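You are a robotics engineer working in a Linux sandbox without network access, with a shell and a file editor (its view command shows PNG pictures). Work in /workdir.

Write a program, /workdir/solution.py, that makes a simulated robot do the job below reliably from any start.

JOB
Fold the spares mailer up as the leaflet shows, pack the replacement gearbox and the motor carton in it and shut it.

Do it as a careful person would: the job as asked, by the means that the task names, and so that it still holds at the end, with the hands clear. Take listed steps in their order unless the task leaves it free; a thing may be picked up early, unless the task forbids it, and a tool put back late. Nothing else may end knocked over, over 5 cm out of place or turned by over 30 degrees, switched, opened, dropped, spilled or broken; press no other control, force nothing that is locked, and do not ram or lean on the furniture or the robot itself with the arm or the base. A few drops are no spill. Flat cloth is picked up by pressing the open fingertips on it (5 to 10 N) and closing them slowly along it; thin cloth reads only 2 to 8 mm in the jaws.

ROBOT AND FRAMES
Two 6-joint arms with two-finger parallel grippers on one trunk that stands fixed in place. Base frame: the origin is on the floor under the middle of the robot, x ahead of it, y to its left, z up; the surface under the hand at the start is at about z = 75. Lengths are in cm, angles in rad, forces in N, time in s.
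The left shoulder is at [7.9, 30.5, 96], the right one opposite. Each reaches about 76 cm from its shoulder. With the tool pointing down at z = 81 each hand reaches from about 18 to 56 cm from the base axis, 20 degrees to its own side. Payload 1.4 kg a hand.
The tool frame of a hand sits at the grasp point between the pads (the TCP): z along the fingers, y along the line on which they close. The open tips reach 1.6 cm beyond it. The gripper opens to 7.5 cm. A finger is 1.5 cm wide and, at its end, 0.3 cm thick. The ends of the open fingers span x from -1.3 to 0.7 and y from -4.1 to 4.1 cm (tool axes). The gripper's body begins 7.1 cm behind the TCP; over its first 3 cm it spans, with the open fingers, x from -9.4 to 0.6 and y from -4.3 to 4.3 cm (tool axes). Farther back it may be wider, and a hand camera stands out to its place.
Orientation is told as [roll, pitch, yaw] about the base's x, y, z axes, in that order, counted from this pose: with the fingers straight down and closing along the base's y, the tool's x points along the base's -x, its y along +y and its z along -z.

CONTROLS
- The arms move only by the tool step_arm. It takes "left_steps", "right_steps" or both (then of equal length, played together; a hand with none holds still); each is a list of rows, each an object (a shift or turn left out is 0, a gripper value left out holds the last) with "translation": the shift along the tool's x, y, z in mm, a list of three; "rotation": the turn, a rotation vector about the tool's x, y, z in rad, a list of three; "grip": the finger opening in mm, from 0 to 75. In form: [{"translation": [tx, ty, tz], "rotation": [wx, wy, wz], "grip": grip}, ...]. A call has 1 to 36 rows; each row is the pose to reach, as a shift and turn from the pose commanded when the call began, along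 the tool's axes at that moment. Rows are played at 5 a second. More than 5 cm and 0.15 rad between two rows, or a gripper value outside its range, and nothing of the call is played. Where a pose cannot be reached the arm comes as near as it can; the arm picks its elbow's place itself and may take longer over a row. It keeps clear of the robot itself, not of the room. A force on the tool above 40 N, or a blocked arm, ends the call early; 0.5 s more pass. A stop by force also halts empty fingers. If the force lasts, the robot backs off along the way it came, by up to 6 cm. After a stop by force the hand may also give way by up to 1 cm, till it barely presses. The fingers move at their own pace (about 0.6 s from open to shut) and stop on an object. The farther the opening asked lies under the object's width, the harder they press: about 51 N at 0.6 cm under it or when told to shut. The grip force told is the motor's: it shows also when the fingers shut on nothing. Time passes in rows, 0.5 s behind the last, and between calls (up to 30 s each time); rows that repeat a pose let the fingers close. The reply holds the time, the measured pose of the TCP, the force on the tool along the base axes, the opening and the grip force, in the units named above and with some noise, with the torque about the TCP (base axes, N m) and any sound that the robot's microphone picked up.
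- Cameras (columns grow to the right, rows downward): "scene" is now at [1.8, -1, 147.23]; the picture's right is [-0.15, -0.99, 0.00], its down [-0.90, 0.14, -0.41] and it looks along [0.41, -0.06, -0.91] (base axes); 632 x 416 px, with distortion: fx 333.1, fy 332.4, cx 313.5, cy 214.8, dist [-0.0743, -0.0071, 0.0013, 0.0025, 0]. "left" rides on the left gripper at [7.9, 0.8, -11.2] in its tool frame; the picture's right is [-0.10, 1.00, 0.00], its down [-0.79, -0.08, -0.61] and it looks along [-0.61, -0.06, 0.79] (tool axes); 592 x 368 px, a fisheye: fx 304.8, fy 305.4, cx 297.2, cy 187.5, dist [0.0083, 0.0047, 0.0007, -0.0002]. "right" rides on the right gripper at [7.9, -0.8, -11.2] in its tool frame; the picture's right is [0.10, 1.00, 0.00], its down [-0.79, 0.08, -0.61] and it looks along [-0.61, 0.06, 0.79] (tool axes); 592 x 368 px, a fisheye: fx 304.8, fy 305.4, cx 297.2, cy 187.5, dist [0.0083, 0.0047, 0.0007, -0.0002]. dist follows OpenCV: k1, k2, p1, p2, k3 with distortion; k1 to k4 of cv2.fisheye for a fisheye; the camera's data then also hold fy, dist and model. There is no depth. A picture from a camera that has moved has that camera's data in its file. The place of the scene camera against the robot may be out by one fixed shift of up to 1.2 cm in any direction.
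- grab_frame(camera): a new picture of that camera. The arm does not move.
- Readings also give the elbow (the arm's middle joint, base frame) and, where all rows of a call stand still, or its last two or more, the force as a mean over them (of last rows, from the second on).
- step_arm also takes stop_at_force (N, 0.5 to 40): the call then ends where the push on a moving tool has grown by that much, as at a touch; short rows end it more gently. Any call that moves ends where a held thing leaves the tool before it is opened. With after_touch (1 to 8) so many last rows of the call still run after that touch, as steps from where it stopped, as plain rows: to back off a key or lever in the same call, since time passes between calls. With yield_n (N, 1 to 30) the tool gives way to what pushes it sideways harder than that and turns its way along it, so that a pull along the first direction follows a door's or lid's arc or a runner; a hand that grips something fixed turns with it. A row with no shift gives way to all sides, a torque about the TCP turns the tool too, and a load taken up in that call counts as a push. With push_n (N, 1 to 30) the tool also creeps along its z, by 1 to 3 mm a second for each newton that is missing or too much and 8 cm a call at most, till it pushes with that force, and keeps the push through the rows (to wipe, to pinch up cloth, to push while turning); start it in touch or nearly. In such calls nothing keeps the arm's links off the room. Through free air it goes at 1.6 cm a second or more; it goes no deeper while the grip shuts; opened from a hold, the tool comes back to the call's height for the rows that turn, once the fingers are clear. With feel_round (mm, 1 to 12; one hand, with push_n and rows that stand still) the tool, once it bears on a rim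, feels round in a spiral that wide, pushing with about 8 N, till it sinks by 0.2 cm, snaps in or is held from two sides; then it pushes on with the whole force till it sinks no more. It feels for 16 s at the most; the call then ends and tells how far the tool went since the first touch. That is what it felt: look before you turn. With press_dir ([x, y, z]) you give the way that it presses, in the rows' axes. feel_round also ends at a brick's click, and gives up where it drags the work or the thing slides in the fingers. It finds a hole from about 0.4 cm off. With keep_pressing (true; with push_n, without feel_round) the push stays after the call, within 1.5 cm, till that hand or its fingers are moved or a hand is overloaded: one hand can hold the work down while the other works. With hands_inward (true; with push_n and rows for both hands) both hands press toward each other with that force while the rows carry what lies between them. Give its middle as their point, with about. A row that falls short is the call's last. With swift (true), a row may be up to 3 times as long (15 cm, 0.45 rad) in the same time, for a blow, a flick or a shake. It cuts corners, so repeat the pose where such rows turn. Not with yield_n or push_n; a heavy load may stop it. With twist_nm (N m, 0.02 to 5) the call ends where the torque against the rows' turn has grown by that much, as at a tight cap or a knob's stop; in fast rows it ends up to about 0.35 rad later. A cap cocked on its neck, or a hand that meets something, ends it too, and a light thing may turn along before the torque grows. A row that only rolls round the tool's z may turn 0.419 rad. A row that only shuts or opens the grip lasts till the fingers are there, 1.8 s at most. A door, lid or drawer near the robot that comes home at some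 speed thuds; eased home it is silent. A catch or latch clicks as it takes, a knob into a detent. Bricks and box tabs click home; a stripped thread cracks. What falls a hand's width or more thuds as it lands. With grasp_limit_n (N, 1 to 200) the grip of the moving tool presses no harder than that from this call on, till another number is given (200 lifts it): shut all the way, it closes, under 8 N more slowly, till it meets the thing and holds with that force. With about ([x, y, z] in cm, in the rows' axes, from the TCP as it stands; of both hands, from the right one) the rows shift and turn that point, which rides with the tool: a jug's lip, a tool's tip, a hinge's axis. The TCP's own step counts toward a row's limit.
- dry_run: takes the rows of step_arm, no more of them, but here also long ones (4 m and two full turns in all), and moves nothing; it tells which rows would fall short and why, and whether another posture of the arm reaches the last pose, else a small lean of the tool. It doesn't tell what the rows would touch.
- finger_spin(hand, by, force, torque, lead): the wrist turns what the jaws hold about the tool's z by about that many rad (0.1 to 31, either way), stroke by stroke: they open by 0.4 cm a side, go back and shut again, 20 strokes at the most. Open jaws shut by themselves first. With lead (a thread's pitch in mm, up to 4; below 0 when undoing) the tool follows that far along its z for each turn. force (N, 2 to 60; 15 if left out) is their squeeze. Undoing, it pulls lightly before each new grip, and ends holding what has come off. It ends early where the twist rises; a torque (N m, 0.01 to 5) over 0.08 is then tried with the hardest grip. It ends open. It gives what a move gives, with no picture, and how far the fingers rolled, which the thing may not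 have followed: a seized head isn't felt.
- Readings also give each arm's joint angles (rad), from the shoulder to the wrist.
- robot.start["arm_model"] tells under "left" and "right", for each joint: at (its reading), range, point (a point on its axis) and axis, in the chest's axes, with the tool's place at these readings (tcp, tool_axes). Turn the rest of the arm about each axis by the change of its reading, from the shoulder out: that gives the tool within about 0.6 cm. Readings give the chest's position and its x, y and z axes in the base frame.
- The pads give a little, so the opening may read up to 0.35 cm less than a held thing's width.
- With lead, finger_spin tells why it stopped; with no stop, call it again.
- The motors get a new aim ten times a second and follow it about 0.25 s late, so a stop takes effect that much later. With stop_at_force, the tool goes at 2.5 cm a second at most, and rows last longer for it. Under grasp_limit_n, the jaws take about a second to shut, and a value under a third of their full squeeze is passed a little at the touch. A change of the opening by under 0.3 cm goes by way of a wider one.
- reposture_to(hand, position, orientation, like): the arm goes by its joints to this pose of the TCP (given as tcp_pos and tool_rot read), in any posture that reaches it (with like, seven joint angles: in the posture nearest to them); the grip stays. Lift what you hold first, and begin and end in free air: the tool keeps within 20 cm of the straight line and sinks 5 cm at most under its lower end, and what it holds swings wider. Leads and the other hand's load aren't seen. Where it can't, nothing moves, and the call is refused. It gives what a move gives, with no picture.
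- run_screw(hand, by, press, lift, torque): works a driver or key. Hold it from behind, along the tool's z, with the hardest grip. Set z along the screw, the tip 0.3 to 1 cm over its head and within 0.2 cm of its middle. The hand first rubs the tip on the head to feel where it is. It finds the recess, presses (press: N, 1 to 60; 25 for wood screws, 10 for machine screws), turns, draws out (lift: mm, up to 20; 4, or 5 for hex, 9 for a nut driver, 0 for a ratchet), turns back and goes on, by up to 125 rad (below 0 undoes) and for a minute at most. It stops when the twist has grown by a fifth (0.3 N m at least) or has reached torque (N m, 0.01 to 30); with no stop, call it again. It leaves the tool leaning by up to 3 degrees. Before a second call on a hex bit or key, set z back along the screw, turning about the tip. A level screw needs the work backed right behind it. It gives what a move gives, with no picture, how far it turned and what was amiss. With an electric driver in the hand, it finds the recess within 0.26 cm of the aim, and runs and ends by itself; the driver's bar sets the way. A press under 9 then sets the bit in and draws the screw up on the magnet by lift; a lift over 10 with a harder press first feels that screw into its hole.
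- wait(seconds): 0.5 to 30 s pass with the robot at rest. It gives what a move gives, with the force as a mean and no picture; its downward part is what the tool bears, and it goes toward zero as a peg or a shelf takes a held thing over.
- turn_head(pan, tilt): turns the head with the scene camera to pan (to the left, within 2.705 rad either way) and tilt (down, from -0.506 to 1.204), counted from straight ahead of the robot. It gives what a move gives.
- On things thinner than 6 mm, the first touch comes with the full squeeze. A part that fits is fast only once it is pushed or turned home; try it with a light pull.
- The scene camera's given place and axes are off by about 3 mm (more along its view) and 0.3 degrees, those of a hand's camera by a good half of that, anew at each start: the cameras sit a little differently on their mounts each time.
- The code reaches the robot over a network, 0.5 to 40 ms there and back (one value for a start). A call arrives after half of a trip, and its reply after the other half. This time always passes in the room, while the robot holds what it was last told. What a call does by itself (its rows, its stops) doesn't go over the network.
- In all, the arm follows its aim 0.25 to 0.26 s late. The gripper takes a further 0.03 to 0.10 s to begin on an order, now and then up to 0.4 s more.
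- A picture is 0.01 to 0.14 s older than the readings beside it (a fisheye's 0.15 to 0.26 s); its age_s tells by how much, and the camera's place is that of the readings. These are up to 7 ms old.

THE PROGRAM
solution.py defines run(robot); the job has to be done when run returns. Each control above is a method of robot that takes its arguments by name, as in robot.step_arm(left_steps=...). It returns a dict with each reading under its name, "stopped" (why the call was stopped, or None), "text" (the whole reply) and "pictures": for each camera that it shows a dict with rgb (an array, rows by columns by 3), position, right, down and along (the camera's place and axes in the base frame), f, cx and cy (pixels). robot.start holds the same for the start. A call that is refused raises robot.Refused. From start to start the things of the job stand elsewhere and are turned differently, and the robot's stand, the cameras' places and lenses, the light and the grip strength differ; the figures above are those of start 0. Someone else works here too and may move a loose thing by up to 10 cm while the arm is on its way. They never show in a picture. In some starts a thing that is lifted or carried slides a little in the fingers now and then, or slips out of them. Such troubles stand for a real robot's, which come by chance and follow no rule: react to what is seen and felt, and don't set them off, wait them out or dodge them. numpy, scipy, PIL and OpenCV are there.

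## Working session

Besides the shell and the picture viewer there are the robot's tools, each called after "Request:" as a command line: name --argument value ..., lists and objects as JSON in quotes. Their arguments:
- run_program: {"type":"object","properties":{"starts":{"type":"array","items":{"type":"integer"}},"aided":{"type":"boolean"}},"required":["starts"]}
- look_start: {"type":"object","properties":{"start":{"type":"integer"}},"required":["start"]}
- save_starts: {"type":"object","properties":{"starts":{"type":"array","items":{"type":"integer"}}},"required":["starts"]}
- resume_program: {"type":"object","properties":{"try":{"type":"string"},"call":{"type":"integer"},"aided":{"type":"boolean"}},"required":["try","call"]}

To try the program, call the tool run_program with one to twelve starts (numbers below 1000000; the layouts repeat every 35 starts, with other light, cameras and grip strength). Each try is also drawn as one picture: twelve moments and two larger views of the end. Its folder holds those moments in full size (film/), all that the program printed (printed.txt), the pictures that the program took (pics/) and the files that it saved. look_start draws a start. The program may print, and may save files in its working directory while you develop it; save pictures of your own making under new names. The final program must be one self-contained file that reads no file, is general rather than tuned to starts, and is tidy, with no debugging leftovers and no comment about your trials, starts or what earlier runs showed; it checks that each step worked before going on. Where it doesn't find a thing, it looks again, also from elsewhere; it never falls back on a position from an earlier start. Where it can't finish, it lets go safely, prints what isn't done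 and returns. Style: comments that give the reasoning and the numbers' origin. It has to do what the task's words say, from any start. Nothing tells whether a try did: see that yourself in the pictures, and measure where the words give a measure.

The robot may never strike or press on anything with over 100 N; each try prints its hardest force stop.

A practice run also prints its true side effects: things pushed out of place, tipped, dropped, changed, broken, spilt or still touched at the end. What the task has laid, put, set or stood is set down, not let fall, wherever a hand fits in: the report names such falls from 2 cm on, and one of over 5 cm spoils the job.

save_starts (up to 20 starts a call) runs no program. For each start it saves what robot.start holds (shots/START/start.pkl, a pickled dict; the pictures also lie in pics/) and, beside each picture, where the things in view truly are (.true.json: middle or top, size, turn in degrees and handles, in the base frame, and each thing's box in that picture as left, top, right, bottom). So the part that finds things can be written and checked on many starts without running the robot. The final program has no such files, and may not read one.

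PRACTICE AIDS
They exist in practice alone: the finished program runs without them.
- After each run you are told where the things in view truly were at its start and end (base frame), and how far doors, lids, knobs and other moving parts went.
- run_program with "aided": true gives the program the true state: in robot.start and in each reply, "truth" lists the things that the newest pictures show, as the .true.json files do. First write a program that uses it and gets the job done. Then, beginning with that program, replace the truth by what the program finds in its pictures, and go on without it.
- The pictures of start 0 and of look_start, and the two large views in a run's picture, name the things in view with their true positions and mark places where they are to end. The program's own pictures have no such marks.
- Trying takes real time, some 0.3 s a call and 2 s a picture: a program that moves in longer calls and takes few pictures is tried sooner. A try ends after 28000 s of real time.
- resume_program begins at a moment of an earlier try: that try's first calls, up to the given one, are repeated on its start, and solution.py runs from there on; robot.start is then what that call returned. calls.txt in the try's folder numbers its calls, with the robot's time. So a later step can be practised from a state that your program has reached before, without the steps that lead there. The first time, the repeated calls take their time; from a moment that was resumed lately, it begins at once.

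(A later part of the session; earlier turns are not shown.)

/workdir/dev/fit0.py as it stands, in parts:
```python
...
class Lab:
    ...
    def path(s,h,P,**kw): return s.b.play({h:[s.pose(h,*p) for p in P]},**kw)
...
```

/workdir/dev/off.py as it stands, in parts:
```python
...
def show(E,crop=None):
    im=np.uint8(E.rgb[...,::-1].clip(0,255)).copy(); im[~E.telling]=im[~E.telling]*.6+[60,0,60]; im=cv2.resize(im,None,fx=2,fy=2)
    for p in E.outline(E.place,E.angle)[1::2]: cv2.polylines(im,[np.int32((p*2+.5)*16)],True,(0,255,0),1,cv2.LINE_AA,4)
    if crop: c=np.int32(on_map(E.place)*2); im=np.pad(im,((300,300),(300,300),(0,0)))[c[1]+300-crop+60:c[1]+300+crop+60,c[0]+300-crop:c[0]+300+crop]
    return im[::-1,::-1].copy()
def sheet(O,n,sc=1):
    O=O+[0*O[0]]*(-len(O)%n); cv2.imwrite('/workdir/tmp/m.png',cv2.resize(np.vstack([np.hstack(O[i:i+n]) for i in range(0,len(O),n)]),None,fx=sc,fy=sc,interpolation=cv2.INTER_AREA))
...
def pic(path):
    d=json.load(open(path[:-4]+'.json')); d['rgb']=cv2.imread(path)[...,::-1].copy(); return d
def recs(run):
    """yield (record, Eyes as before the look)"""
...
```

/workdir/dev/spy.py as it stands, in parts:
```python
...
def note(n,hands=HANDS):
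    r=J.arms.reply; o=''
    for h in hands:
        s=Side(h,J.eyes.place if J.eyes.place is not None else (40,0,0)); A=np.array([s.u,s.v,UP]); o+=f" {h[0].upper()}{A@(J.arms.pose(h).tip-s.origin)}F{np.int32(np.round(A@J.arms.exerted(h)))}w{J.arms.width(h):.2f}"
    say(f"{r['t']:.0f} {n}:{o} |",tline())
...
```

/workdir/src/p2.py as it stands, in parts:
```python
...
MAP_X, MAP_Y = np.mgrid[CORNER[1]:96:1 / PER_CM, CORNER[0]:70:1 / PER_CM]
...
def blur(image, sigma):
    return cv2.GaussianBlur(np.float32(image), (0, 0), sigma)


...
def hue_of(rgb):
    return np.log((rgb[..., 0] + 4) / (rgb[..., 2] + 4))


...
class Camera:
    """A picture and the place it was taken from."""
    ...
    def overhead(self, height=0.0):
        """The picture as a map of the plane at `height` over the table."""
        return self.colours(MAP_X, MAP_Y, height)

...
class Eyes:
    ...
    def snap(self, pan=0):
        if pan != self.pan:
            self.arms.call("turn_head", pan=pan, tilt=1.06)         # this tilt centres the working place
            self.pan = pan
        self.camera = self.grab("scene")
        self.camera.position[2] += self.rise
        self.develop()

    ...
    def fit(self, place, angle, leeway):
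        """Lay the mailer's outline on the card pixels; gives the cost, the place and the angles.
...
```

View /workdir/runs/066_start216/pics/016_scene.png

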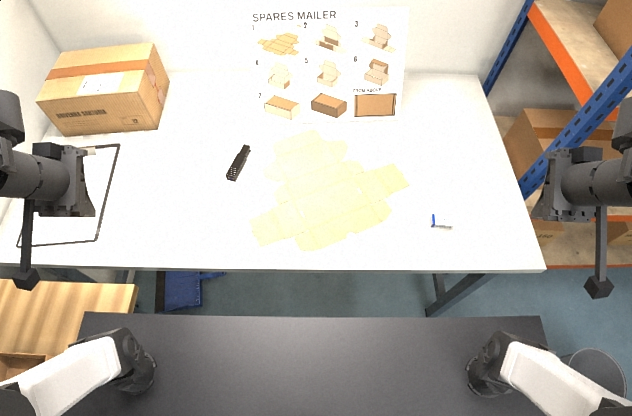

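View /workdir/runs/066_start216/pics/003_scene.png

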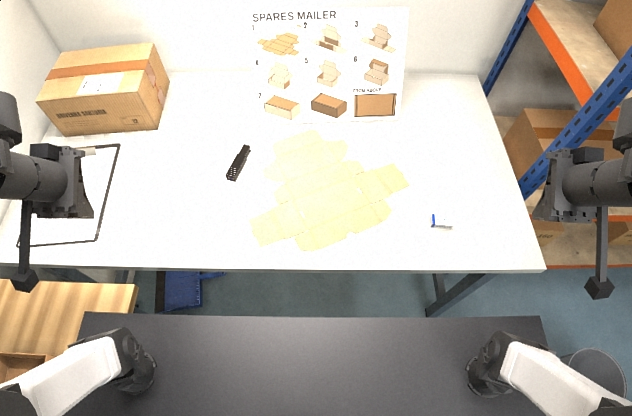

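```bash
cd /workdir && sed -n 1,330p src/p3.py
```

```text
# ------------------------------------------------------------------------------------ the job

FACING = -np.pi / 2                 # the mailer's yaw when its front wall faces the robot
SIDEWAYS = np.pi                    # and when its lid is on the right


class Side:
    """Poses for one hand, told along the mailer's edges from the middle of its base.

    u runs toward the hand's own side, v toward the robot and z up from the table, so the
    same numbers serve both hands.
    """

    def __init__(self, hand, place):
        axes = about_z(wrap(place[2], np.pi / 2))
        self.origin = np.array([place[0], place[1], TABLE])
        self.u, self.v = SIGN[hand] * axes[:, 1], -axes[:, 0]

    def lean(self, out=0.0, back=0.0, spin=0.0):
        """At rest the fingers point down and close along u, with the camera toward the robot.

        `spin` turns the camera toward the hand's own side, then the wrist leans `back` toward
        the robot and `out` to its own side.
        """
        plane = sind(out) * self.u + cosd(out) * UP
        across = cosd(out) * self.u - sind(out) * UP
        along = -(cosd(back) * plane + sind(back) * self.v)
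        return tool_axes(along, cosd(spin) * (cosd(back) * self.v - sind(back) * plane) + sind(spin) * across)

    def __call__(self, u, v, z, out=0.0, back=0.0, grip=0.0, spin=0.0):
        return Pose(self.origin + u * self.u + v * self.v + z * UP, self.lean(out, back, spin), grip)


class Crease:
    """A crease through `point`, whose flap points along `flat` at 0 degrees and along `square` at 90."""

    def __init__(self, point, flat, square):
        self.point, self.flat, self.square = point, flat, square

    def along(self, angle):
        return cosd(angle) * self.flat + sind(angle) * self.square

    def at(self, angle, radius):
        return self.point + radius * self.along(angle)

    def polar(self, point):
        a, b = (point - self.point) @ self.flat, (point - self.point) @ self.square
        return (np.degrees(np.arctan2(b, a)) + 90) % 360 - 90, np.hypot(a, b)


def tool_axes(fingers, camera):
    """The tool's axes from the way the fingers point and the side that the camera is on."""
    return np.column_stack([camera, np.cross(fingers, camera), fingers])


def between(table, value):
    """The rest of a table's row where its first column has `value`."""
    table = np.array(table, float)
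    return [np.interp(value, table[:, 0], column) for column in table[:, 1:].T]


class Job:
    """The steps. In each, `w` gives poses for the hand that works and `h` for the one that holds.

    The fingertips' places follow from the panels' sizes. The leans are those that keep the gripper's
    body, which reaches 9.4 cm to the side away from the camera, clear of the card and the table. The
    forces follow from the creases, which give at about 1.4 N cm for each cm of their length.
    """

    def __init__(self, robot):
        self.arms = Arms(robot, Calibration())
        self.eyes, self.move = Eyes(self.arms), self.arms.move
        self.holder = None              # the hand that pinches the front wall
        self.taken_from = None          # the pose in which a part was last gripped
        self.free = self.busy = None    # maps of the bare table, and of the room that the folding needs

    def stages(self):
        """The steps in the leaflet's order: what each does, how, and the angles that it should leave."""
        yield "find the mailer", self.survey, {}
        yield "lay the blank square", self.square_up, {}
        yield "raise the long walls", self.long_walls, {"front wall": 85, "back wall": 82, "lid": 5}
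        hands = self.lid_hand(), OTHER[self.lid_hand()]
        yield "turn the box to the robot", partial(self.hold, hands[0]), {}
        for hand in hands:
            yield f"fold the {hand} ears", partial(self.ears, hand), {f"{hand} front ear": 87, f"{hand} back ear": 87}
        for hand in reversed(hands):    # which saves a change of hands
            yield f"roll the {hand} wall", partial(self.side_wall, hand), self.rolled(hand)
        for hand in hands:
            yield f"fold the {hand} wing", partial(self.wing, hand), {f"{hand} wing": 94}
        for name in PARTS:
            yield f"pack the {name}", partial(self.pack, name), {}
        yield "see that the gearbox still lies clear of the wings", partial(self.pack, "gearbox"), {}
        yield "see that the wings still clear the walls", self.mend_wings, {}
        yield "fold the tuck flap", self.fold_tuck, {"tuck flap": 50, "lid": 0}
        yield "lower the lid", self.lower_lid, {"lid": 35, "tuck flap": 54}
        yield "shut the lid", self.shut, {"lid": 92, "tuck flap": 88}

    def insist(self, step, hoped):
        """Try a step until it has felt right and the head camera shows the creases near their angles."""
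        trouble = None
        for _ in range(5):
            try:
                if trouble:
                    self.withdraw()
                    if self.eyes.place is not None:
                        self.eyes.look(hoped)
                step()
                return self.check(hoped)
            except (Failed, self.arms.robot.Refused) as error:
                trouble = str(error)
        self.withdraw()
        raise Failed(trouble)

    def check(self, hoped):
        self.eyes.look(hoped)
        for name, angle in hoped.items():
            if self.eyes.angle[name] < angle - 16:      # the camera tells an angle to within about 10 degrees
                raise Failed(f"the {name} stays at {self.eyes.angle[name]:.0f} degrees")

    # ---- skills that several steps share

    def side(self, hand):
        return Side(hand, self.eyes.place)

    def lid_hand(self):
        return "left" if self.eyes.place is None or np.cos(self.eyes.place[2]) > 0 else "right"

    def middle(self, yaw=FACING):
        """Where both arms reach all round the box, 40 to 41.5 cm ahead by their own readings."""
        off = sum(self.arms.error(hand, inverse(hand, [38, 0, TABLE + 3], TOOL_DOWN)[0]) for hand in HANDS) / 2
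        return np.array([*off[:2], yaw]) + ([41.5, self.shy_of_rack(46), 0] if yaw == FACING else [40, -1, 0])

    def way_to_middle(self, yaw=FACING):
        """The shift and the turn that would bring the mailer there."""
        way = self.middle(yaw) - self.eyes.place
        return np.array([*way[:2], wrap(way[2])])

    def shy_of_rack(self, reach):
        """How far to the left to work for a right wrist that goes out by `reach`, and up to 53 cm ahead."""
        return np.clip(self.arms.rack[1] + reach, 0, reach - 43.5) if self.arms.rack[0] < 53 else 0

    def height(self, hand):
        return self.arms.pose(hand).tip[2] - TABLE

    def holds_card(self, hand):
        return CARD / 2 < self.arms.width(hand) < 1.7 * CARD

    def holds_part(self, hand):
        return self.arms.aim[hand].grip == 0 and 1.6 < self.arms.width(hand) < 3.2

    def bearing(self, hand, force=(0, 0, 0)):
        """The pose that exerts `force` where the fingertips are now."""
        return Pose(self.arms.pose(hand).tip, self.arms.aim[hand].axes, self.arms.aim[hand].grip, force)

    @staticmethod
    def press(pin, force=15):
        return [pin.raised(1.6), pin.raised(1.2), pin, pin.pushing(-force / 2 * UP), pin.pushing(-force * UP)]

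    def lift_off(self, hand, by=2):
        pose = self.arms.aim[hand].pushing(0)
        return [pose, pose.raised(by)]

    def pinch(self, hand, pose):
        self.move({hand: pose}, 5, settle=2)
        if not self.holds_card(hand):
            raise Failed("the fingers have missed a flap")

    def park(self, *hands):
        """Take the hands out of the head camera's view: high rather than far out, where the rack may be."""
        axes = turn([0, -np.radians(30), 0]) @ TOOL_DOWN
        self.move({hand: self.arms.sweep(hand, Pose([29, 36 * SIGN[hand], TABLE + 27], axes))
                   for hand in hands or HANDS}, 22)

    def withdraw(self):
        """Put down or let go of whatever is held, and draw both hands clear."""
        self.holder = None
        self.move({hand: self.bearing(hand) for hand in HANDS}, 8)
        for hand in HANDS:
            pose = self.arms.aim[hand]
            if self.holds_part(hand) and self.taken_from is not None:
                self.move({hand: pose.raised(max(9 - self.height(hand), 0))}, 10)
                self.put_down(hand, self.taken_from, 9)
            elif self.height(hand) < 25:
                if self.arms.width(hand) > CARD / 2:
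                    pose = pose.gripping(min(self.arms.width(hand) + 1.5, 7.5))
                self.move({hand: [pose] * 3 + [pose.backed(7)]}, 10)
            self.move({hand: self.arms.aim[hand].raised(max(23 - self.height(hand), 0))})     # over the open lid
        self.park()

    def crank(self, hand, crease, way, force, inward=0.0, step=20):
        """Push a flap round its crease, each step from where the finger has got to.

        `way` lists angles up to the goal, each with the finger's radius and the hand's lean there.
        The flap gives at about `force`; a share of that is sent `inward`, against the finger's drift
        toward the flap's edge.
        """
        side, goal = self.side(hand), way[-1][0]
        for _ in range(int(240 / step)):
            angle, reach = crease.polar(self.arms.pose(hand).tip)
            push = self.arms.exerted(hand) @ crease.along(angle + 90)
            if angle > goal - 3 or push > 1.5 * force + 3:
                break
            push = np.clip(push, 0.4 * force, 1.4 * force)
            path = []
            for a in np.linspace(angle, min(angle + step, goal), 3)[1:]:
                radius, *lean = between(way, a)
                path.append(Pose(crease.at(a, reach + np.clip(1.5 * (radius - reach), -0.9, 0.9)), side.lean(*lean), 0,
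                                 push * crease.along(a + 90) - inward * min(push, force) * crease.along(a)))
            self.move({hand: path}, 15)
        if angle < goal - 25:
            raise Failed("a flap doesn't give way")

    def uncrank(self, hand, crease, way, rest):
        """The poses that let a flap spring back to `rest` behind the finger, so that it doesn't fling the box."""
        angle, reach = crease.polar(self.arms.pose(hand).tip)
        return [Pose(crease.at(a, reach), self.side(hand).lean(*between(way, a)[1:]))
                for a in np.linspace(angle, rest, 6)[1:]]

    def way_to_front(self, hand, grasp):
        """From beside the box to over the front wall; round the lid's near end if that stands in between."""
        h = Side(hand, self.eyes.place * [1, 1, 0])
        if abs(wrap(self.eyes.place[2] - FACING)) < 0.4:
            return [h(18, 4, 11, 30, 20), grasp.backed(6)]
        return [h(23, 9, 18, 20, 10), h(12, 12, 24, 0, 25), grasp.backed(14), grasp.backed(6)]

    def hold(self, hand, yaw=FACING):
        """Have a hand hold the box down by its front wall, in the table's middle and turned to `yaw`."""
        for _ in range(6):
            place, goal = self.eyes.place, self.eyes.place + self.way_to_middle(yaw)
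            if self.holder != hand or not self.holds_card(hand):
                self.let_go()
                for out in (34, 12):    # the lesser lean is for where the camera would meet the robot's plate
                    grasp = Side(hand, (0, 0, 0))(3.5, HALF_WIDTH + 0.25, 3.8, out, 3, 3.5, 90)
                    grasp = grasp.carried((0, 0, FACING), place)
                    if self.arms.room(hand, grasp) > 0.1:
                        break
                self.move({hand: self.way_to_front(hand, grasp)})
                self.move({hand: grasp}, 12)
                self.move({hand: grasp.gripping(0)}, settle=1)
                self.holder = hand
            elif np.any(abs(goal - place) > [3, 3, 0.17]):
                grasp = self.arms.aim[hand]
                self.move({hand: [grasp.carried(place, there) for there in np.linspace(place, goal, 5)]}, settle=2)
                self.eyes.place = goal
            else:
                return self.move({hand: self.arms.aim[hand].pushing(-12 * UP)}, 8)
            self.eyes.look()
        raise Failed("the box could not be taken by its front wall")

    def let_go(self):
        hand, self.holder = self.holder, None
        if hand:
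            grasp = self.arms.aim[hand].pushing(0)
            self.move({hand: grasp}, 8)
            self.move({hand: grasp.gripping(3.5)}, settle=1)
            self.move({hand: self.way_to_front(hand, grasp.gripping(3.5))[::-1]})

    # ---- getting ready

    def survey(self):
        self.park()
        self.eyes.find_blank()
        self.arms.rack = self.eyes.find_rack() or self.arms.rack
        # From well above the table, as the hands may still be some centimetres from where they are read.
        self.calibrate([(24, 4, 18, 0, 0, 70), (20, 0, 13, 20, 15, 45), (17, 3, 12, 10, 0, 95)], 3)

    def square_up(self):
        station = self.clear_table()
        for slack in [1] * 5 + [2] * 4:
            if np.all(abs(self.eyes.place - station) / slack < [1.5, 2.2, 0.12]):
                break
            self.slide_blank(station)
        else:
            raise Failed("the blank doesn't slide into place")
        # Once more, in poses like those of the folding.
        self.calibrate([(23, 1, 6, 0, 0, 15), (11, 2, 6, 0, 25, 0), (11, 3, 6, 35, 5, 85), (12, 0, 6, 30, 38, 0),
                        (14, -5, 6, 45, 25, 0), (12, 2, 6, 58, 10, 0)], 1)

    def calibrate(self, views, scatter):
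        """Learn the arms' errors from the hands' views of the flat blank."""
        place, seen = self.eyes.place, []
        middle = [np.clip(place[0], 38, 43), 0, 0]
        for u, v, z, out, back, spin in views:
            self.move({hand: Side(hand, middle)(u, v, z, out, back, 7.5, spin) for hand in HANDS}, settle=2)
            seen += [(hand, self.arms.joints(hand), self.eyes.grab(hand)) for hand in HANDS]
        self.park()
        self.eyes.look()
        if np.linalg.norm((self.eyes.place - place) * [1, 1, 20]) > 0.5:
            raise Failed("the blank was moved while the hands looked at it")
        taught = [view[0] for view in seen if self.arms.error.learn(*view, place, scatter)]
        if min(map(taught.count, HANDS)) < len(views) / 2:
            raise Failed("the hands' cameras don't find the blank's edges")

    def clear_table(self):
        """Choose where the long walls are raised, and move the parts out of the way; gives that place."""
        for _ in range(7):
            self.eyes.look()
            parts = {name: self.locate(name) for name in PARTS}
            start, far = self.eyes.place, self.middle()[0]
            self.free = self.eyes.free_table(parts)
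            # The blank reaches 21.4 cm toward the leaflet, and its base must lie on the table.
            depth = MAP_X[self.free[:, abs(MAP_Y[0]) < 10].mean(1) > 0.7, 0]
            yaw = start[2] - wrap(start[2], np.pi)
            x = max(np.clip(depth[-1] - 24.5, far - 7.5, far), depth[0] + 4.5)
            y = self.shy_of_rack(48.5) if np.cos(yaw) < 0 else 0
            # It sweeps the table as it is slid and turned, and the hands come in low from both sides.
            swept = [part for place in np.linspace(start, (x, y, yaw), 7) for part in self.eyes.outline(place, {})]
            self.busy = distance_from(paint(swept) > 0) < 1.5
            self.busy |= np.hypot(MAP_X - np.clip(MAP_X, x, far), MAP_Y - y / 2) < 23 + y / 2
            self.busy |= (MAP_X > x - 6) & (MAP_X < far + 7) & (abs(MAP_Y - y / 2 - 3 * np.cos(yaw)) < 37)
            in_way = [name for name, place in parts.items()
                      if self.busy[paint([on_map(footprint(name, place))]) > 0].any() or not self.handy(place)]
            if not in_way:
                return np.array([x, y, yaw])
            self.set_aside(in_way[0], parts[in_way[0]])
        raise Failed("the parts stay in the way")

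    def slide_blank(self, goal):
        """Slide the flat blank toward the place `goal` with a fingertip of each hand."""
        place = self.eyes.place
        # The fingertips slip on the card, so they go further round than it should.
        end = np.array([goal[0], goal[1], place[2] + np.clip(1.25 * (goal[2] - place[2]), -1.2, 1.2)])
        spots = np.mgrid[-18:19:2, -8:23:2, :1].reshape(3, -1).T
        nearest = np.linalg.norm(spots[:, None] - RIM, axis=2).argmin(1)
        spots = spots[((RIM[nearest] - spots) * RIM_NORMALS[nearest]).sum(1) > 1.6]
        way = np.linspace(place, end, 5)
        tracks = np.array([spots @ about_z(yaw).T + [x, y, TABLE + 0.3] for x, y, yaw in way])
        # The pair of spots must stay side by side, within easy reach, and over the table.
```

```bash
cd /workdir && cat > tmp/t216.py <<'E'
exec(open('/workdir/dev/off.py').read())
run='runs/066_start216'
O=[]
for e,E in recs(run):
    E.snap()
    print(E.contrast,E.rise,E.place, E.fit(E.place,E.angle,{})[:2])
    O=[show(E), np.uint8(cv2.resize(np.dstack([E.card*255]*3),None,fx=2,fy=2))[::-1,::-1]]
    for x in range(30,70,3):
        r=int(x*4); print(x,[tuple(np.int32(E.rgb[r,int((y+66)*4)])) for y in (-30,-8,-4,0,25)])
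    break
sheet(O,2,.8)
E
python3 tmp/t216.py | sed 's/np.int32//g'; ls shots | wc -l; ls shots | tr '\n' ' '; cat dev/cam0.py | head -30; cat dev/spy.py
```

```text
0.2 1.5365937508914154 [48.11 -4.67  5.16] (np.float64(104.71905001131697), array([48.11, -4.68,  5.16]))
30 [((253), (253), (252)), ((246), (246), (246)), ((247), (246), (246)), ((245), (244), (241)), ((224), (223), (219))]
33 [((254), (254), (254)), ((254), (254), (254)), ((254), (254), (254)), ((254), (254), (254)), ((254), (254), (254))]
36 [((254), (254), (254)), ((254), (254), (254)), ((254), (254), (243)), ((254), (254), (209)), ((253), (253), (253))]
39 [((253), (254), (253)), ((254), (254), (223)), ((254), (254), (208)), ((254), (254), (207)), ((254), (254), (254))]
42 [((124), (138), (194)), ((254), (254), (214)), ((253), (254), (212)), ((253), (253), (219)), ((254), (254), (254))]
45 [((252), (253), (254)), ((254), (254), (208)), ((253), (254), (217)), ((254), (254), (218)), ((254), (253), (254))]
48 [((254), (254), (254)), ((254), (254), (218)), ((254), (254), (223)), ((254), (254), (229)), ((254), (254), (253))]
51 [((253), (254), (253)), ((254), (254), (221)), ((254), (254), (226)), ((254), (254), (223)), ((254), (254), (254))]
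54 [((254), (254), (253)), ((254), (254), (223)), ((254), (254), (222)), ((254), (254), (227)), ((253), (254), (254))]
57 [((254), (254), (254)), ((254), (254), (218)), ((254), (254), (223)), ((254), (253), (227)), ((254), (254), (253))]
60 [((254), (254), (254)), ((254), (254), (213)), ((253), (253), (218)), ((253), (253), (230)), ((254), (254), (254))]
63 [((252), (251), (252)), ((253), (253), (231)), ((254), (254), (234)), ((253), (253), (223)), ((254), (254), (254))]
66 [((254), (253), (254)), ((253), (252), (220)), ((254), (254), (228)), ((254), (254), (223)), ((253), (253), (253))]
69 [((253), (252), (254)), ((254), (254), (223)), ((254), (254), (233)), ((254), (254), (223)), ((254), (254), (254))]
35
0 1 10 11 12 13 14 15 16 17 18 19 2 20 21 22 23 24 25 26 27 28 29 3 30 31 32 33 34 4 5 6 7 8 9 import numpy as np, cv2, json, pickle, glob
from scipy.spatial.transform import Rotation as Rot
class Cam:
    def __init__(s,d):
        s.p=np.array(d['position'],float); A=np.column_stack([d['right'],d['down'],d['along']]); s.R=Rot.from_matrix(A).as_matrix()
        s.f=np.array([d['f'],d['fy']]); s.c=np.array([d['cx'],d['cy']]); s.k=np.array(d['dist']); s.fish=d['model']=='fisheye'; s.rgb=d.get('rgb')
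    def pix(s,Q):
        x,y,z=Q[...,0],Q[...,1],Q[...,2]; k=s.k
        if s.fish:
            r=np.hypot(x,y)+1e-9; t=np.arctan2(r,z); t2=t*t
            g=t*(1+t2*(k[0]+t2*(k[1]+t2*(k[2]+t2*k[3]))))/r; u,v=x*g,y*g
        else:
            z=np.maximum(z,1e-3); x=x/z;y=y/z; r2=np.minimum(x*x+y*y,2.5); g=1+r2*(k[0]+r2*(k[1]+r2*k[4]))
            u=x*g+2*k[2]*x*y+k[3]*(r2+2*x*x); v=y*g+k[2]*(r2+2*y*y)+2*k[3]*x*y
        return np.stack([u,v],-1)*s.f+s.c
    def proj(s,P): return s.pix((np.asarray(P,float)-s.p)@s.R)
    def ray(s,uv):
        uv=np.asarray(uv,float).reshape(-1,1,2); K=np.array([[s.f[0],0,s.c[0]],[0,s.f[1],s.c[1]],[0,0,1]])
        n=(cv2.fisheye.undistortPoints(uv,K,s.k) if s.fish else cv2.undistortPoints(uv,K,s.k)).reshape(-1,2)
        d=np.c_[n,np.ones(len(n))]; return (d/np.linalg.norm(d,axis=1)[:,None])@s.R.T
def load(path):
    d=json.load(open(path[:-4]+'.json')); d['rgb']=cv2.imread(path)[...,::-1].copy(); return Cam(d)
def shot(s):
    d=pickle.load(open(f'/workdir/shots/{s}/start.pkl','rb')); T={}
    for c in ['scene','left','right']:
        for t in json.load(open(f'/workdir/shots/{s}/pics/000_{c}.true.json'))['things']: T[t['name']]=t
    return d,T
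CEN={'back wall':(0,7.6),'front wall':(0,-7.57),'left back ear':(-10.5,7.44),'left front ear':(-10.5,-7.44),'right back ear':(10.5,7.44),'right front ear':(10.5,-7.44),'left inner wall':(-18.27,0),'right inner wall':(18.27,0),'left outer wall':(-11.8,0),'right outer wall':(11.8,0),'left wall top':(-15.08,0),'right wall top':(15.08,0),'lid':(0,15.06),'tuck flap':(0,22.12),'left lid wing':(-9.82,15),'right lid wing':(9.82,15)}
def flat_pose(T):
    a=[0j]; b=[complex(*T['spares mailer']['centre'][:2])]


# ================= DEV =================
import pickle, traceback, sys
np.set_printoptions(precision=1,suppress=True,linewidth=250)
SH={'front wall':'F','back wall':'B','lid':'LID','tuck flap':'T','left front ear':'lfe','right front ear':'rfe','left back ear':'lbe','right back ear':'rbe','left outer wall':'lo','right outer wall':'ro','left wall top':'lt','right wall top':'rt','left inner wall':'li','right inner wall':'ri','left wing':'lw','right wing':'rw'}
_T={}; _REC=[]; J=None
def tru(r):
    t=r.get('truth',[]); t=t['things'] if isinstance(t,dict) else t
    _T.update({x['name'].replace('lid wing','wing'):x for x in t}); return _T
def true_state():
    m=_T.get('spares mailer')
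    if not m: return None,None
    return np.array([*m['centre'][:2],np.radians(m['yaw'])]),{k:_T.get('spares mailer '+k,{}).get('now',0) for k in PANELS}
_last={}
def tline(full=False):
    m=_T.get('spares mailer')
    if not m: return ''
    an=true_state()[1]; o=[]
    key=np.array([*m['centre'],m['yaw']/5,m['tilt']/3])
    if full or np.abs(key-_last.get('M',0)).max()>.35: _last['M']=key; o.append(f"M{m['centre']} {m['yaw']} t{m['tilt']}")
    for k,v in an.items():
        if (full and abs(v)>=1.5) or abs(v-_last.get(k,0))>=2: _last[k]=v; o.append(f"{SH[k]}={v:.0f}")
    return ' '.join(o)
_out=open('log.txt','w')
def say(*a): print(*a,file=_out,flush=True)
def extra(r): return [l for l in r['text'].split('\n') if not l.startswith(('t:','left_','right_','left j','right j','chest','head','stops so'))]
def note(n,hands=HANDS):
    r=J.arms.reply; o=''
    for h in hands:
        s=Side(h,J.eyes.place if J.eyes.place is not None else (40,0,0)); A=np.array([s.u,s.v,UP]); o+=f" {h[0].upper()}{A@(J.arms.pose(h).tip-s.origin)}F{np.int32(np.round(A@J.arms.exerted(h)))}w{J.arms.width(h):.2f}"
    say(f"{r['t']:.0f} {n}:{o} |",tline())
def where(d=2):
    f=sys._getframe(d); return f"{f.f_code.co_name}+{f.f_lineno-f.f_code.co_firstlineno}"
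class Spy:
    def __init__(s,r): s.r=r; s.start=r.start; s.Refused=r.Refused; tru(r.start); s.n=0; s.parts={}; s.scenes=0; s.pics=0
    def __getattr__(s,n):
        def f(**k):
            s.n+=1
            try: r=getattr(s.r,n)(**k)
            except s.Refused as e: say('   ! REFUSED',n,str(e)[:200]); raise
            tru(r); s.scenes+=k.get('camera')=='scene'; s.pics+=n=='grab_frame'
            if n in ('step_arm','reposture_to','wait') and extra(r): say('   !',r['t'],f'call {s.n}',extra(r))
            for p in ('replacement gearbox','motor carton'):
                if p in _T:
                    key=np.array([*_T[p]['centre'],_T[p]['yaw']/10,_T[p]['tilt']/10])
                    if n=='grab_frame' and np.abs(key-s.parts.get(p,0)).max()>.5: s.parts[p]=key; say('   @',p,_T[p]['centre'],_T[p]['yaw'],_T[p]['tilt'],inbox(p))
            return r
        return f
def inbox(p):
    m=true_state()[0]
    if m is None or p not in _T: return ''
    d=about_z(-m[2])@(np.array(_T[p]['centre'])-[*m[:2],TABLE]); return f"box({-d[0]:.1f},{-d[1]:.1f},{d[2]:.1f})" if np.abs(d[:2]).max()<9 else ''
def snapshot():
    A,E=J.arms,J.eyes; pk=lambda d:{h:(p.tip,p.axes,p.grip,p.force) for h,p in d.items()}
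    return dict(n=A.robot.n,scenes=A.robot.scenes,reply={k:v for k,v in A.reply.items() if k not in('pictures','truth')},sent=pk(A.sent),aim=pk(A.aim),mean=dict(A.error.mean),place=E.place.copy(),angle=dict(E.angle),rise=E.rise,backdrop=np.packbits(E.backdrop),true=true_state(),contrast=E.contrast,holder=J.holder,rack=A.rack,parts={p:_T.get(p) for p in ('replacement gearbox','motor carton')})
def patch(cls,name):
    def d(f):
        old=getattr(cls,name); setattr(cls,name,lambda s,*a,**k:f(old,s,*a,**k))
    return d
@patch(Eyes,'fit')
def _(old,s,*a,**k):
    r=old(s,*a,**k); s.cost=min(getattr(s,'cost',1e9),r[0]); return r
@patch(Eyes,'look')
def _(old,s,*a,**k):
    before=s.place.copy(),dict(s.angle); s.cost=1e9
    try: return old(s,*a,**k)
    finally:
        p,an=true_state(); t=''
        if p is not None: d=s.place-p; d[2]=wrap(d[2]); t=f'err {d[:2]} {np.degrees(d[2]):.1f}'
        say(f"{s.arms.reply['t']:.0f} look call {s.arms.robot.n} pic {s.arms.robot.pics} cost {s.cost:.0f} at {s.place[:2]} {np.degrees(s.place[2]):.0f} {t} "+' '.join(f"{SH[k]}:{v:.0f}"+(f"({an[k]:.0f})" if an and abs(an[k]-v)>3 else '') for k,v in s.angle.items() if abs(v-before[1][k])>3 or (an and abs(an[k]-v)>8)))
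        _REC.append(dict(snapshot(),before=before,args=(a,k))); pickle.dump(_REC,open('rec.pkl','wb'))
@patch(Eyes,'find_part')
def _(old,s,name,*a,**k):
    r=old(s,name,*a,**k); p=_T.get(name if name!='gearbox' else 'replacement gearbox')
    say(f"   find {name} {'hand' if a else 'head'} pic {s.arms.robot.pics}",None if r is None else r*[1,1,57.3],p and (p['centre'],p['yaw'])); return r
@patch(Eyes,'find_in_box')
def _(old,s,name,*a,**k):
    r=old(s,name,*a,**k); say(f"   offset {name} pic {s.arms.robot.pics}",None if r is None else '%.1f,%.1f'%tuple(r),inbox(name if name!='gearbox' else 'replacement gearbox')); return r
for _n in ('lid_height','find_rack'):
    @patch(Eyes,_n)
    def _(old,s,*a,_n=_n,**k):
        r=old(s,*a,**k); say('  ',_n,r and np.round(r,1)); return r
@patch(Calibration,'learn')
def _(old,s,*a,**k):
    r=old(s,*a,**k)
    if not r: say('   ! view not learnt',a[0])
    return r
@patch(Arms,'move')
def _(old,s,paths,*a,**k):
    w=where(3)
    if w.startswith(('carry','pinch','park','put_down')): w=where(4)+'>'+w.split('+')[0]
    try: return old(s,paths,*a,**k)
    finally: note(w,list(paths))
@patch(Failed,'__init__')
def _(old,s,*a):
    old(s,*a); say('   ! FAILED',where(3),*a)
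@patch(Job,'__init__')
def _(old,s,*a):
    global J
    J=s; old(s,*a)
@patch(Job,'insist')
def _(old,s,step,hoped):
    f=getattr(step,'func',step); say(f"#{s.arms.reply['t']:.0f} call {s.arms.robot.n} {f.__name__}{getattr(step,'args','')}",tline(True)); return old(s,step,hoped)
_run=run
def run(robot):
    try: _run(Spy(robot))
    except Exception as e: say(traceback.format_exc()[-900:]); print('CRASH',repr(e))
    say(f"#{J.arms.reply['t']:.0f} end",tline(True))
```

View /workdir/tmp/m.png

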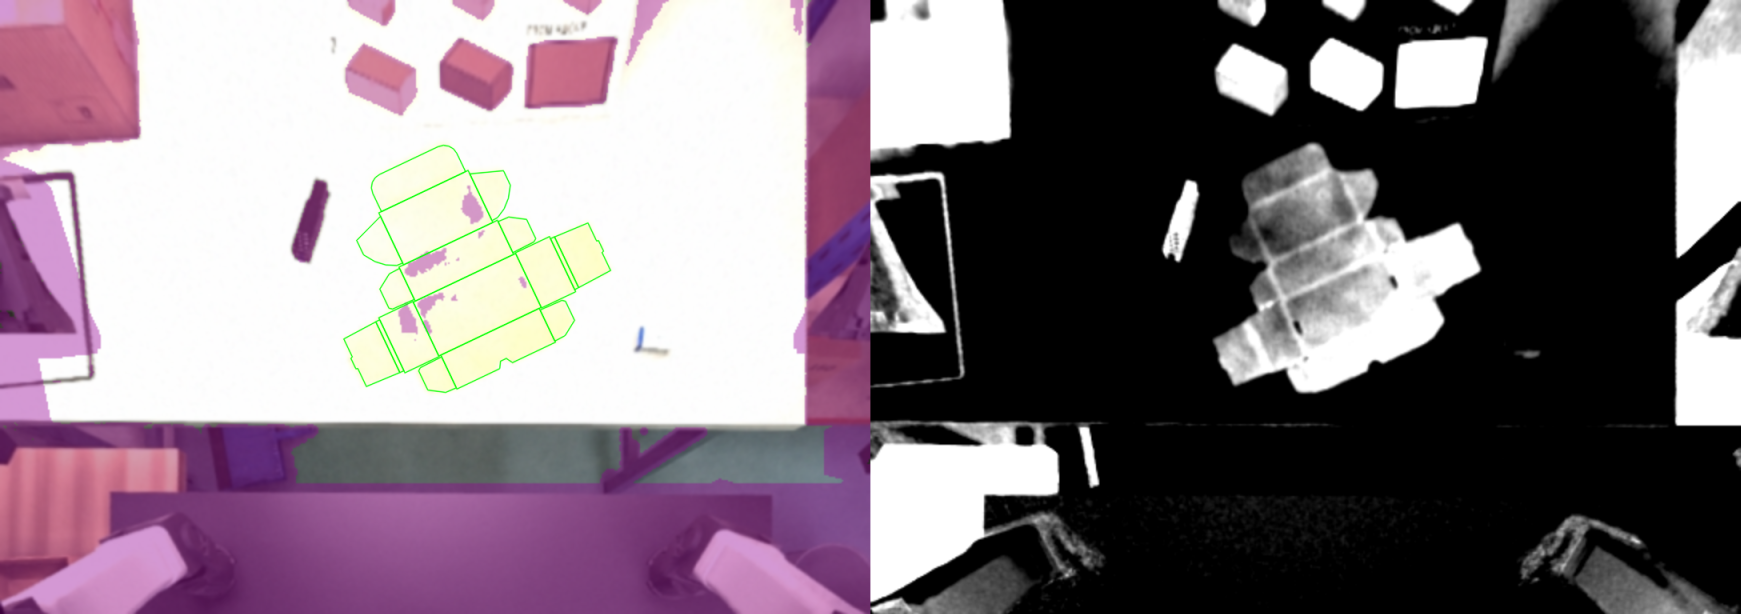

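```bash
cd /workdir && cat > tmp/expo.py <<'E'
exec(open('/workdir/dev/off.py').read())
import os
seen={}
for d in sorted(glob.glob('runs/*_start*')):
    s=int(d.split('start')[1]); f=d+'/pics/003_scene.png'
    if os.path.exists(f): seen[s]=f
R=[]
for s,f in seen.items():
    c=Camera(pic(f)); rgb=blur(c.overhead(),.6); m=(abs(MAP_X-45)<14)&(abs(MAP_Y)<35); p=rgb[m]
    lit=p[p[:,0]>.55*np.percentile(p[:,0],90)]; h=hue_of(lit); t,k=np.percentile(h,[20,95])
    for _ in range(5): sp=(t+k)/2; t,k=np.median(h[h<=sp]),np.median(h[h>=sp])
    R.append((np.median(lit[h>=sp],0)[2],s,np.median(lit[h<=sp],0),np.median(lit[h>=sp],0),k-t,c.rgb.mean(),f))
for r in sorted(R,key=lambda r:-r[0])[:14]+sorted(R,key=lambda r:-r[0])[14::10]: print(r[1],np.int32(r[2]),np.int32(r[3]),'%.2f %.0f'%r[4:6],r[6].split('/')[1])
print(len(R))
E
python3 tmp/expo.py
```

```text
216 [254 254 254] [254 254 214] 0.17 176 066_start216
71 [211 215 214] [211 184 152] 0.34 122 059_start71
81 [254 254 249] [225 193 150] 0.38 144 059_start81
217 [188 215 209] [185 184 146] 0.35 138 066_start217
206 [194 197 189] [210 183 144] 0.34 127 064_start206
106 [179 192 198] [177 165 140] 0.33 111 058_start106
57 [185 192 195] [187 168 139] 0.34 125 056_start57
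7 [192 200 196] [193 174 138] 0.36 137 054_start7
132 [254 254 253] [223 188 138] 0.47 164 058_start132
214 [201 204 189] [206 180 138] 0.34 125 066_start214
215 [239 232 210] [226 188 136] 0.36 131 066_start215
212 [224 221 212] [203 174 135] 0.35 134 066_start212
90 [251 246 233] [207 173 131] 0.37 142 060_start90
60 [201 207 196] [187 167 129] 0.35 124 057_start60
66 [186 186 168] [192 166 122] 0.35 120 057_start66
37 [205 206 198] [178 154 117] 0.38 123 056_start37
161 [214 215 208] [168 145 114] 0.36 122 058_start161
95 [176 179 168] [164 143 107] 0.37 110 060_start95
51 [186 186 181] [158 134 105] 0.38 117 056_start51
220 [165 165 156] [156 135 101] 0.37 99 066_start220
21 [199 194 185] [155 129  98] 0.38 113 054_start21
89 [185 189 180] [143 124  94] 0.38 111 060_start89
61 [188 179 160] [155 125  88] 0.39 106 057_start61
102
```

```bash
cd /workdir && python3 - <<'E'
import cv2,numpy as np,glob
fs=['000_scene','000_left','000_right','005_left','006_right','012_left']
O=[cv2.resize(cv2.imread(f'runs/066_start216/pics/{f}.png'),(480,310)) for f in fs]
cv2.imwrite('tmp/m.png',np.vstack([np.hstack(O[:3]),np.hstack(O[3:])]))
for f in sorted(glob.glob('runs/066_start216/pics/*.png')): im=cv2.imread(f); print(f[-13:],im.mean().round(),((im/255)**2.2).mean().round(3),(im>250).mean().round(2))
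E
cat runs/066_start216/pics/003_scene.json | head -c 900
```

```text
/000_left.png 139.0 0.384 0.07
000_right.png 124.0 0.297 0.0
000_scene.png 182.0 0.581 0.36
003_scene.png 176.0 0.549 0.36
/005_left.png 132.0 0.361 0.02
006_right.png 124.0 0.317 0.0
/009_left.png 157.0 0.466 0.13
010_right.png 140.0 0.354 0.0
/012_left.png 125.0 0.321 0.07
013_right.png 113.0 0.263 0.0
016_scene.png 177.0 0.556 0.37
021_scene.png 177.0 0.556 0.37
026_scene.png 177.0 0.556 0.37
031_scene.png 177.0 0.556 0.37
036_scene.png 177.0 0.556 0.37
{"position": [2.58, 0.02, 147.83], "right": [0.0023, -1.0, 0.0], "down": [-0.872, -0.002, -0.4895], "along": [0.4895, 0.0011, -0.872], "f": 335.8, "cx": 313.5, "cy": 214.8, "fy": 335.2, "dist": [-0.0743, -0.0071, 0.0013, 0.0025, 0], "model": "radial", "age_s": 0.016}
```

View /workdir/tmp/m.png

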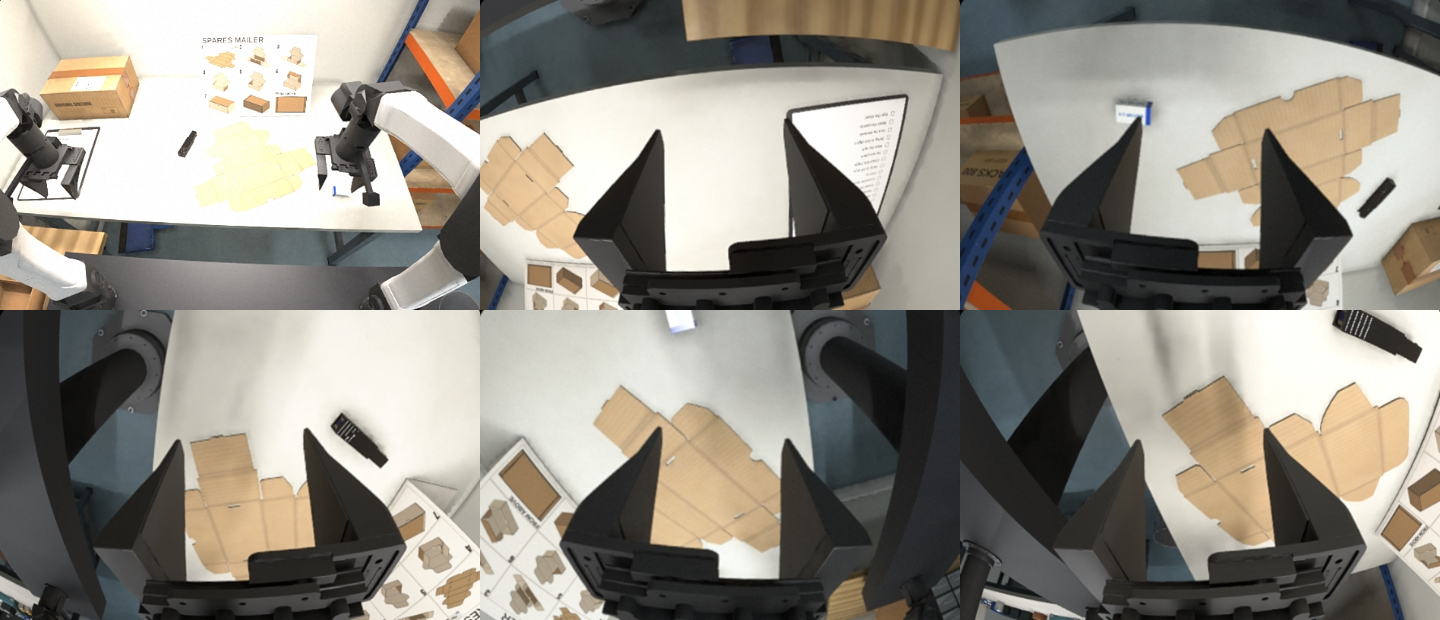

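Request:
save_starts --starts '[1000,1001,1002,1003,1004,1005,1006,1007,1008,1009,1010,1011,1012,1013,1014,1015,1016,1017,1018,1019]'

```text
shots/1000: start.pkl, pics/000_scene.true.json, pics/000_right.true.json, pics/000_left.true.json
shots/1001: start.pkl, pics/000_scene.true.json, pics/000_right.true.json, pics/000_left.true.json
shots/1002: start.pkl, pics/000_scene.true.json, pics/000_right.true.json, pics/000_left.true.json
shots/1003: start.pkl, pics/000_scene.true.json, pics/000_right.true.json, pics/000_left.true.json
shots/1004: start.pkl, pics/000_scene.true.json, pics/000_right.true.json, pics/000_left.true.json
shots/1005: start.pkl, pics/000_scene.true.json, pics/000_right.true.json, pics/000_left.true.json
shots/1006: start.pkl, pics/000_scene.true.json, pics/000_right.true.json, pics/000_left.true.json
shots/1007: start.pkl, pics/000_scene.true.json, pics/000_right.true.json, pics/000_left.true.json
shots/1008: start.pkl, pics/000_scene.true.json, pics/000_right.true.json, pics/000_left.true.json
shots/1009: start.pkl, pics/000_scene.true.json, pics/000_right.true.json, pics/000_left.true.json
shots/1010: start.pkl, pics/000_scene.true.json, pics/000_right.true.json, pics/000_left.true.json
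shots/1011: start.pkl, pics/000_scene.true.json, pics/000_right.true.json, pics/000_left.true.json
shots/1012: start.pkl, pics/000_scene.true.json, pics/000_right.true.json, pics/000_left.true.json
shots/1013: start.pkl, pics/000_scene.true.json, pics/000_right.true.json, pics/000_left.true.json
shots/1014: start.pkl, pics/000_scene.true.json, pics/000_right.true.json, pics/000_left.true.json
shots/1015: start.pkl, pics/000_scene.true.json, pics/000_right.true.json, pics/000_left.true.json
shots/1016: start.pkl, pics/000_scene.true.json, pics/000_right.true.json, pics/000_left.true.json
shots/1017: start.pkl, pics/000_scene.true.json, pics/000_right.true.json, pics/000_left.true.json
shots/1018: start.pkl, pics/000_scene.true.json, pics/000_right.true.json, pics/000_left.true.json
shots/1019: start.pkl, pics/000_scene.true.json, pics/000_right.true.json, pics/000_left.true.json
```

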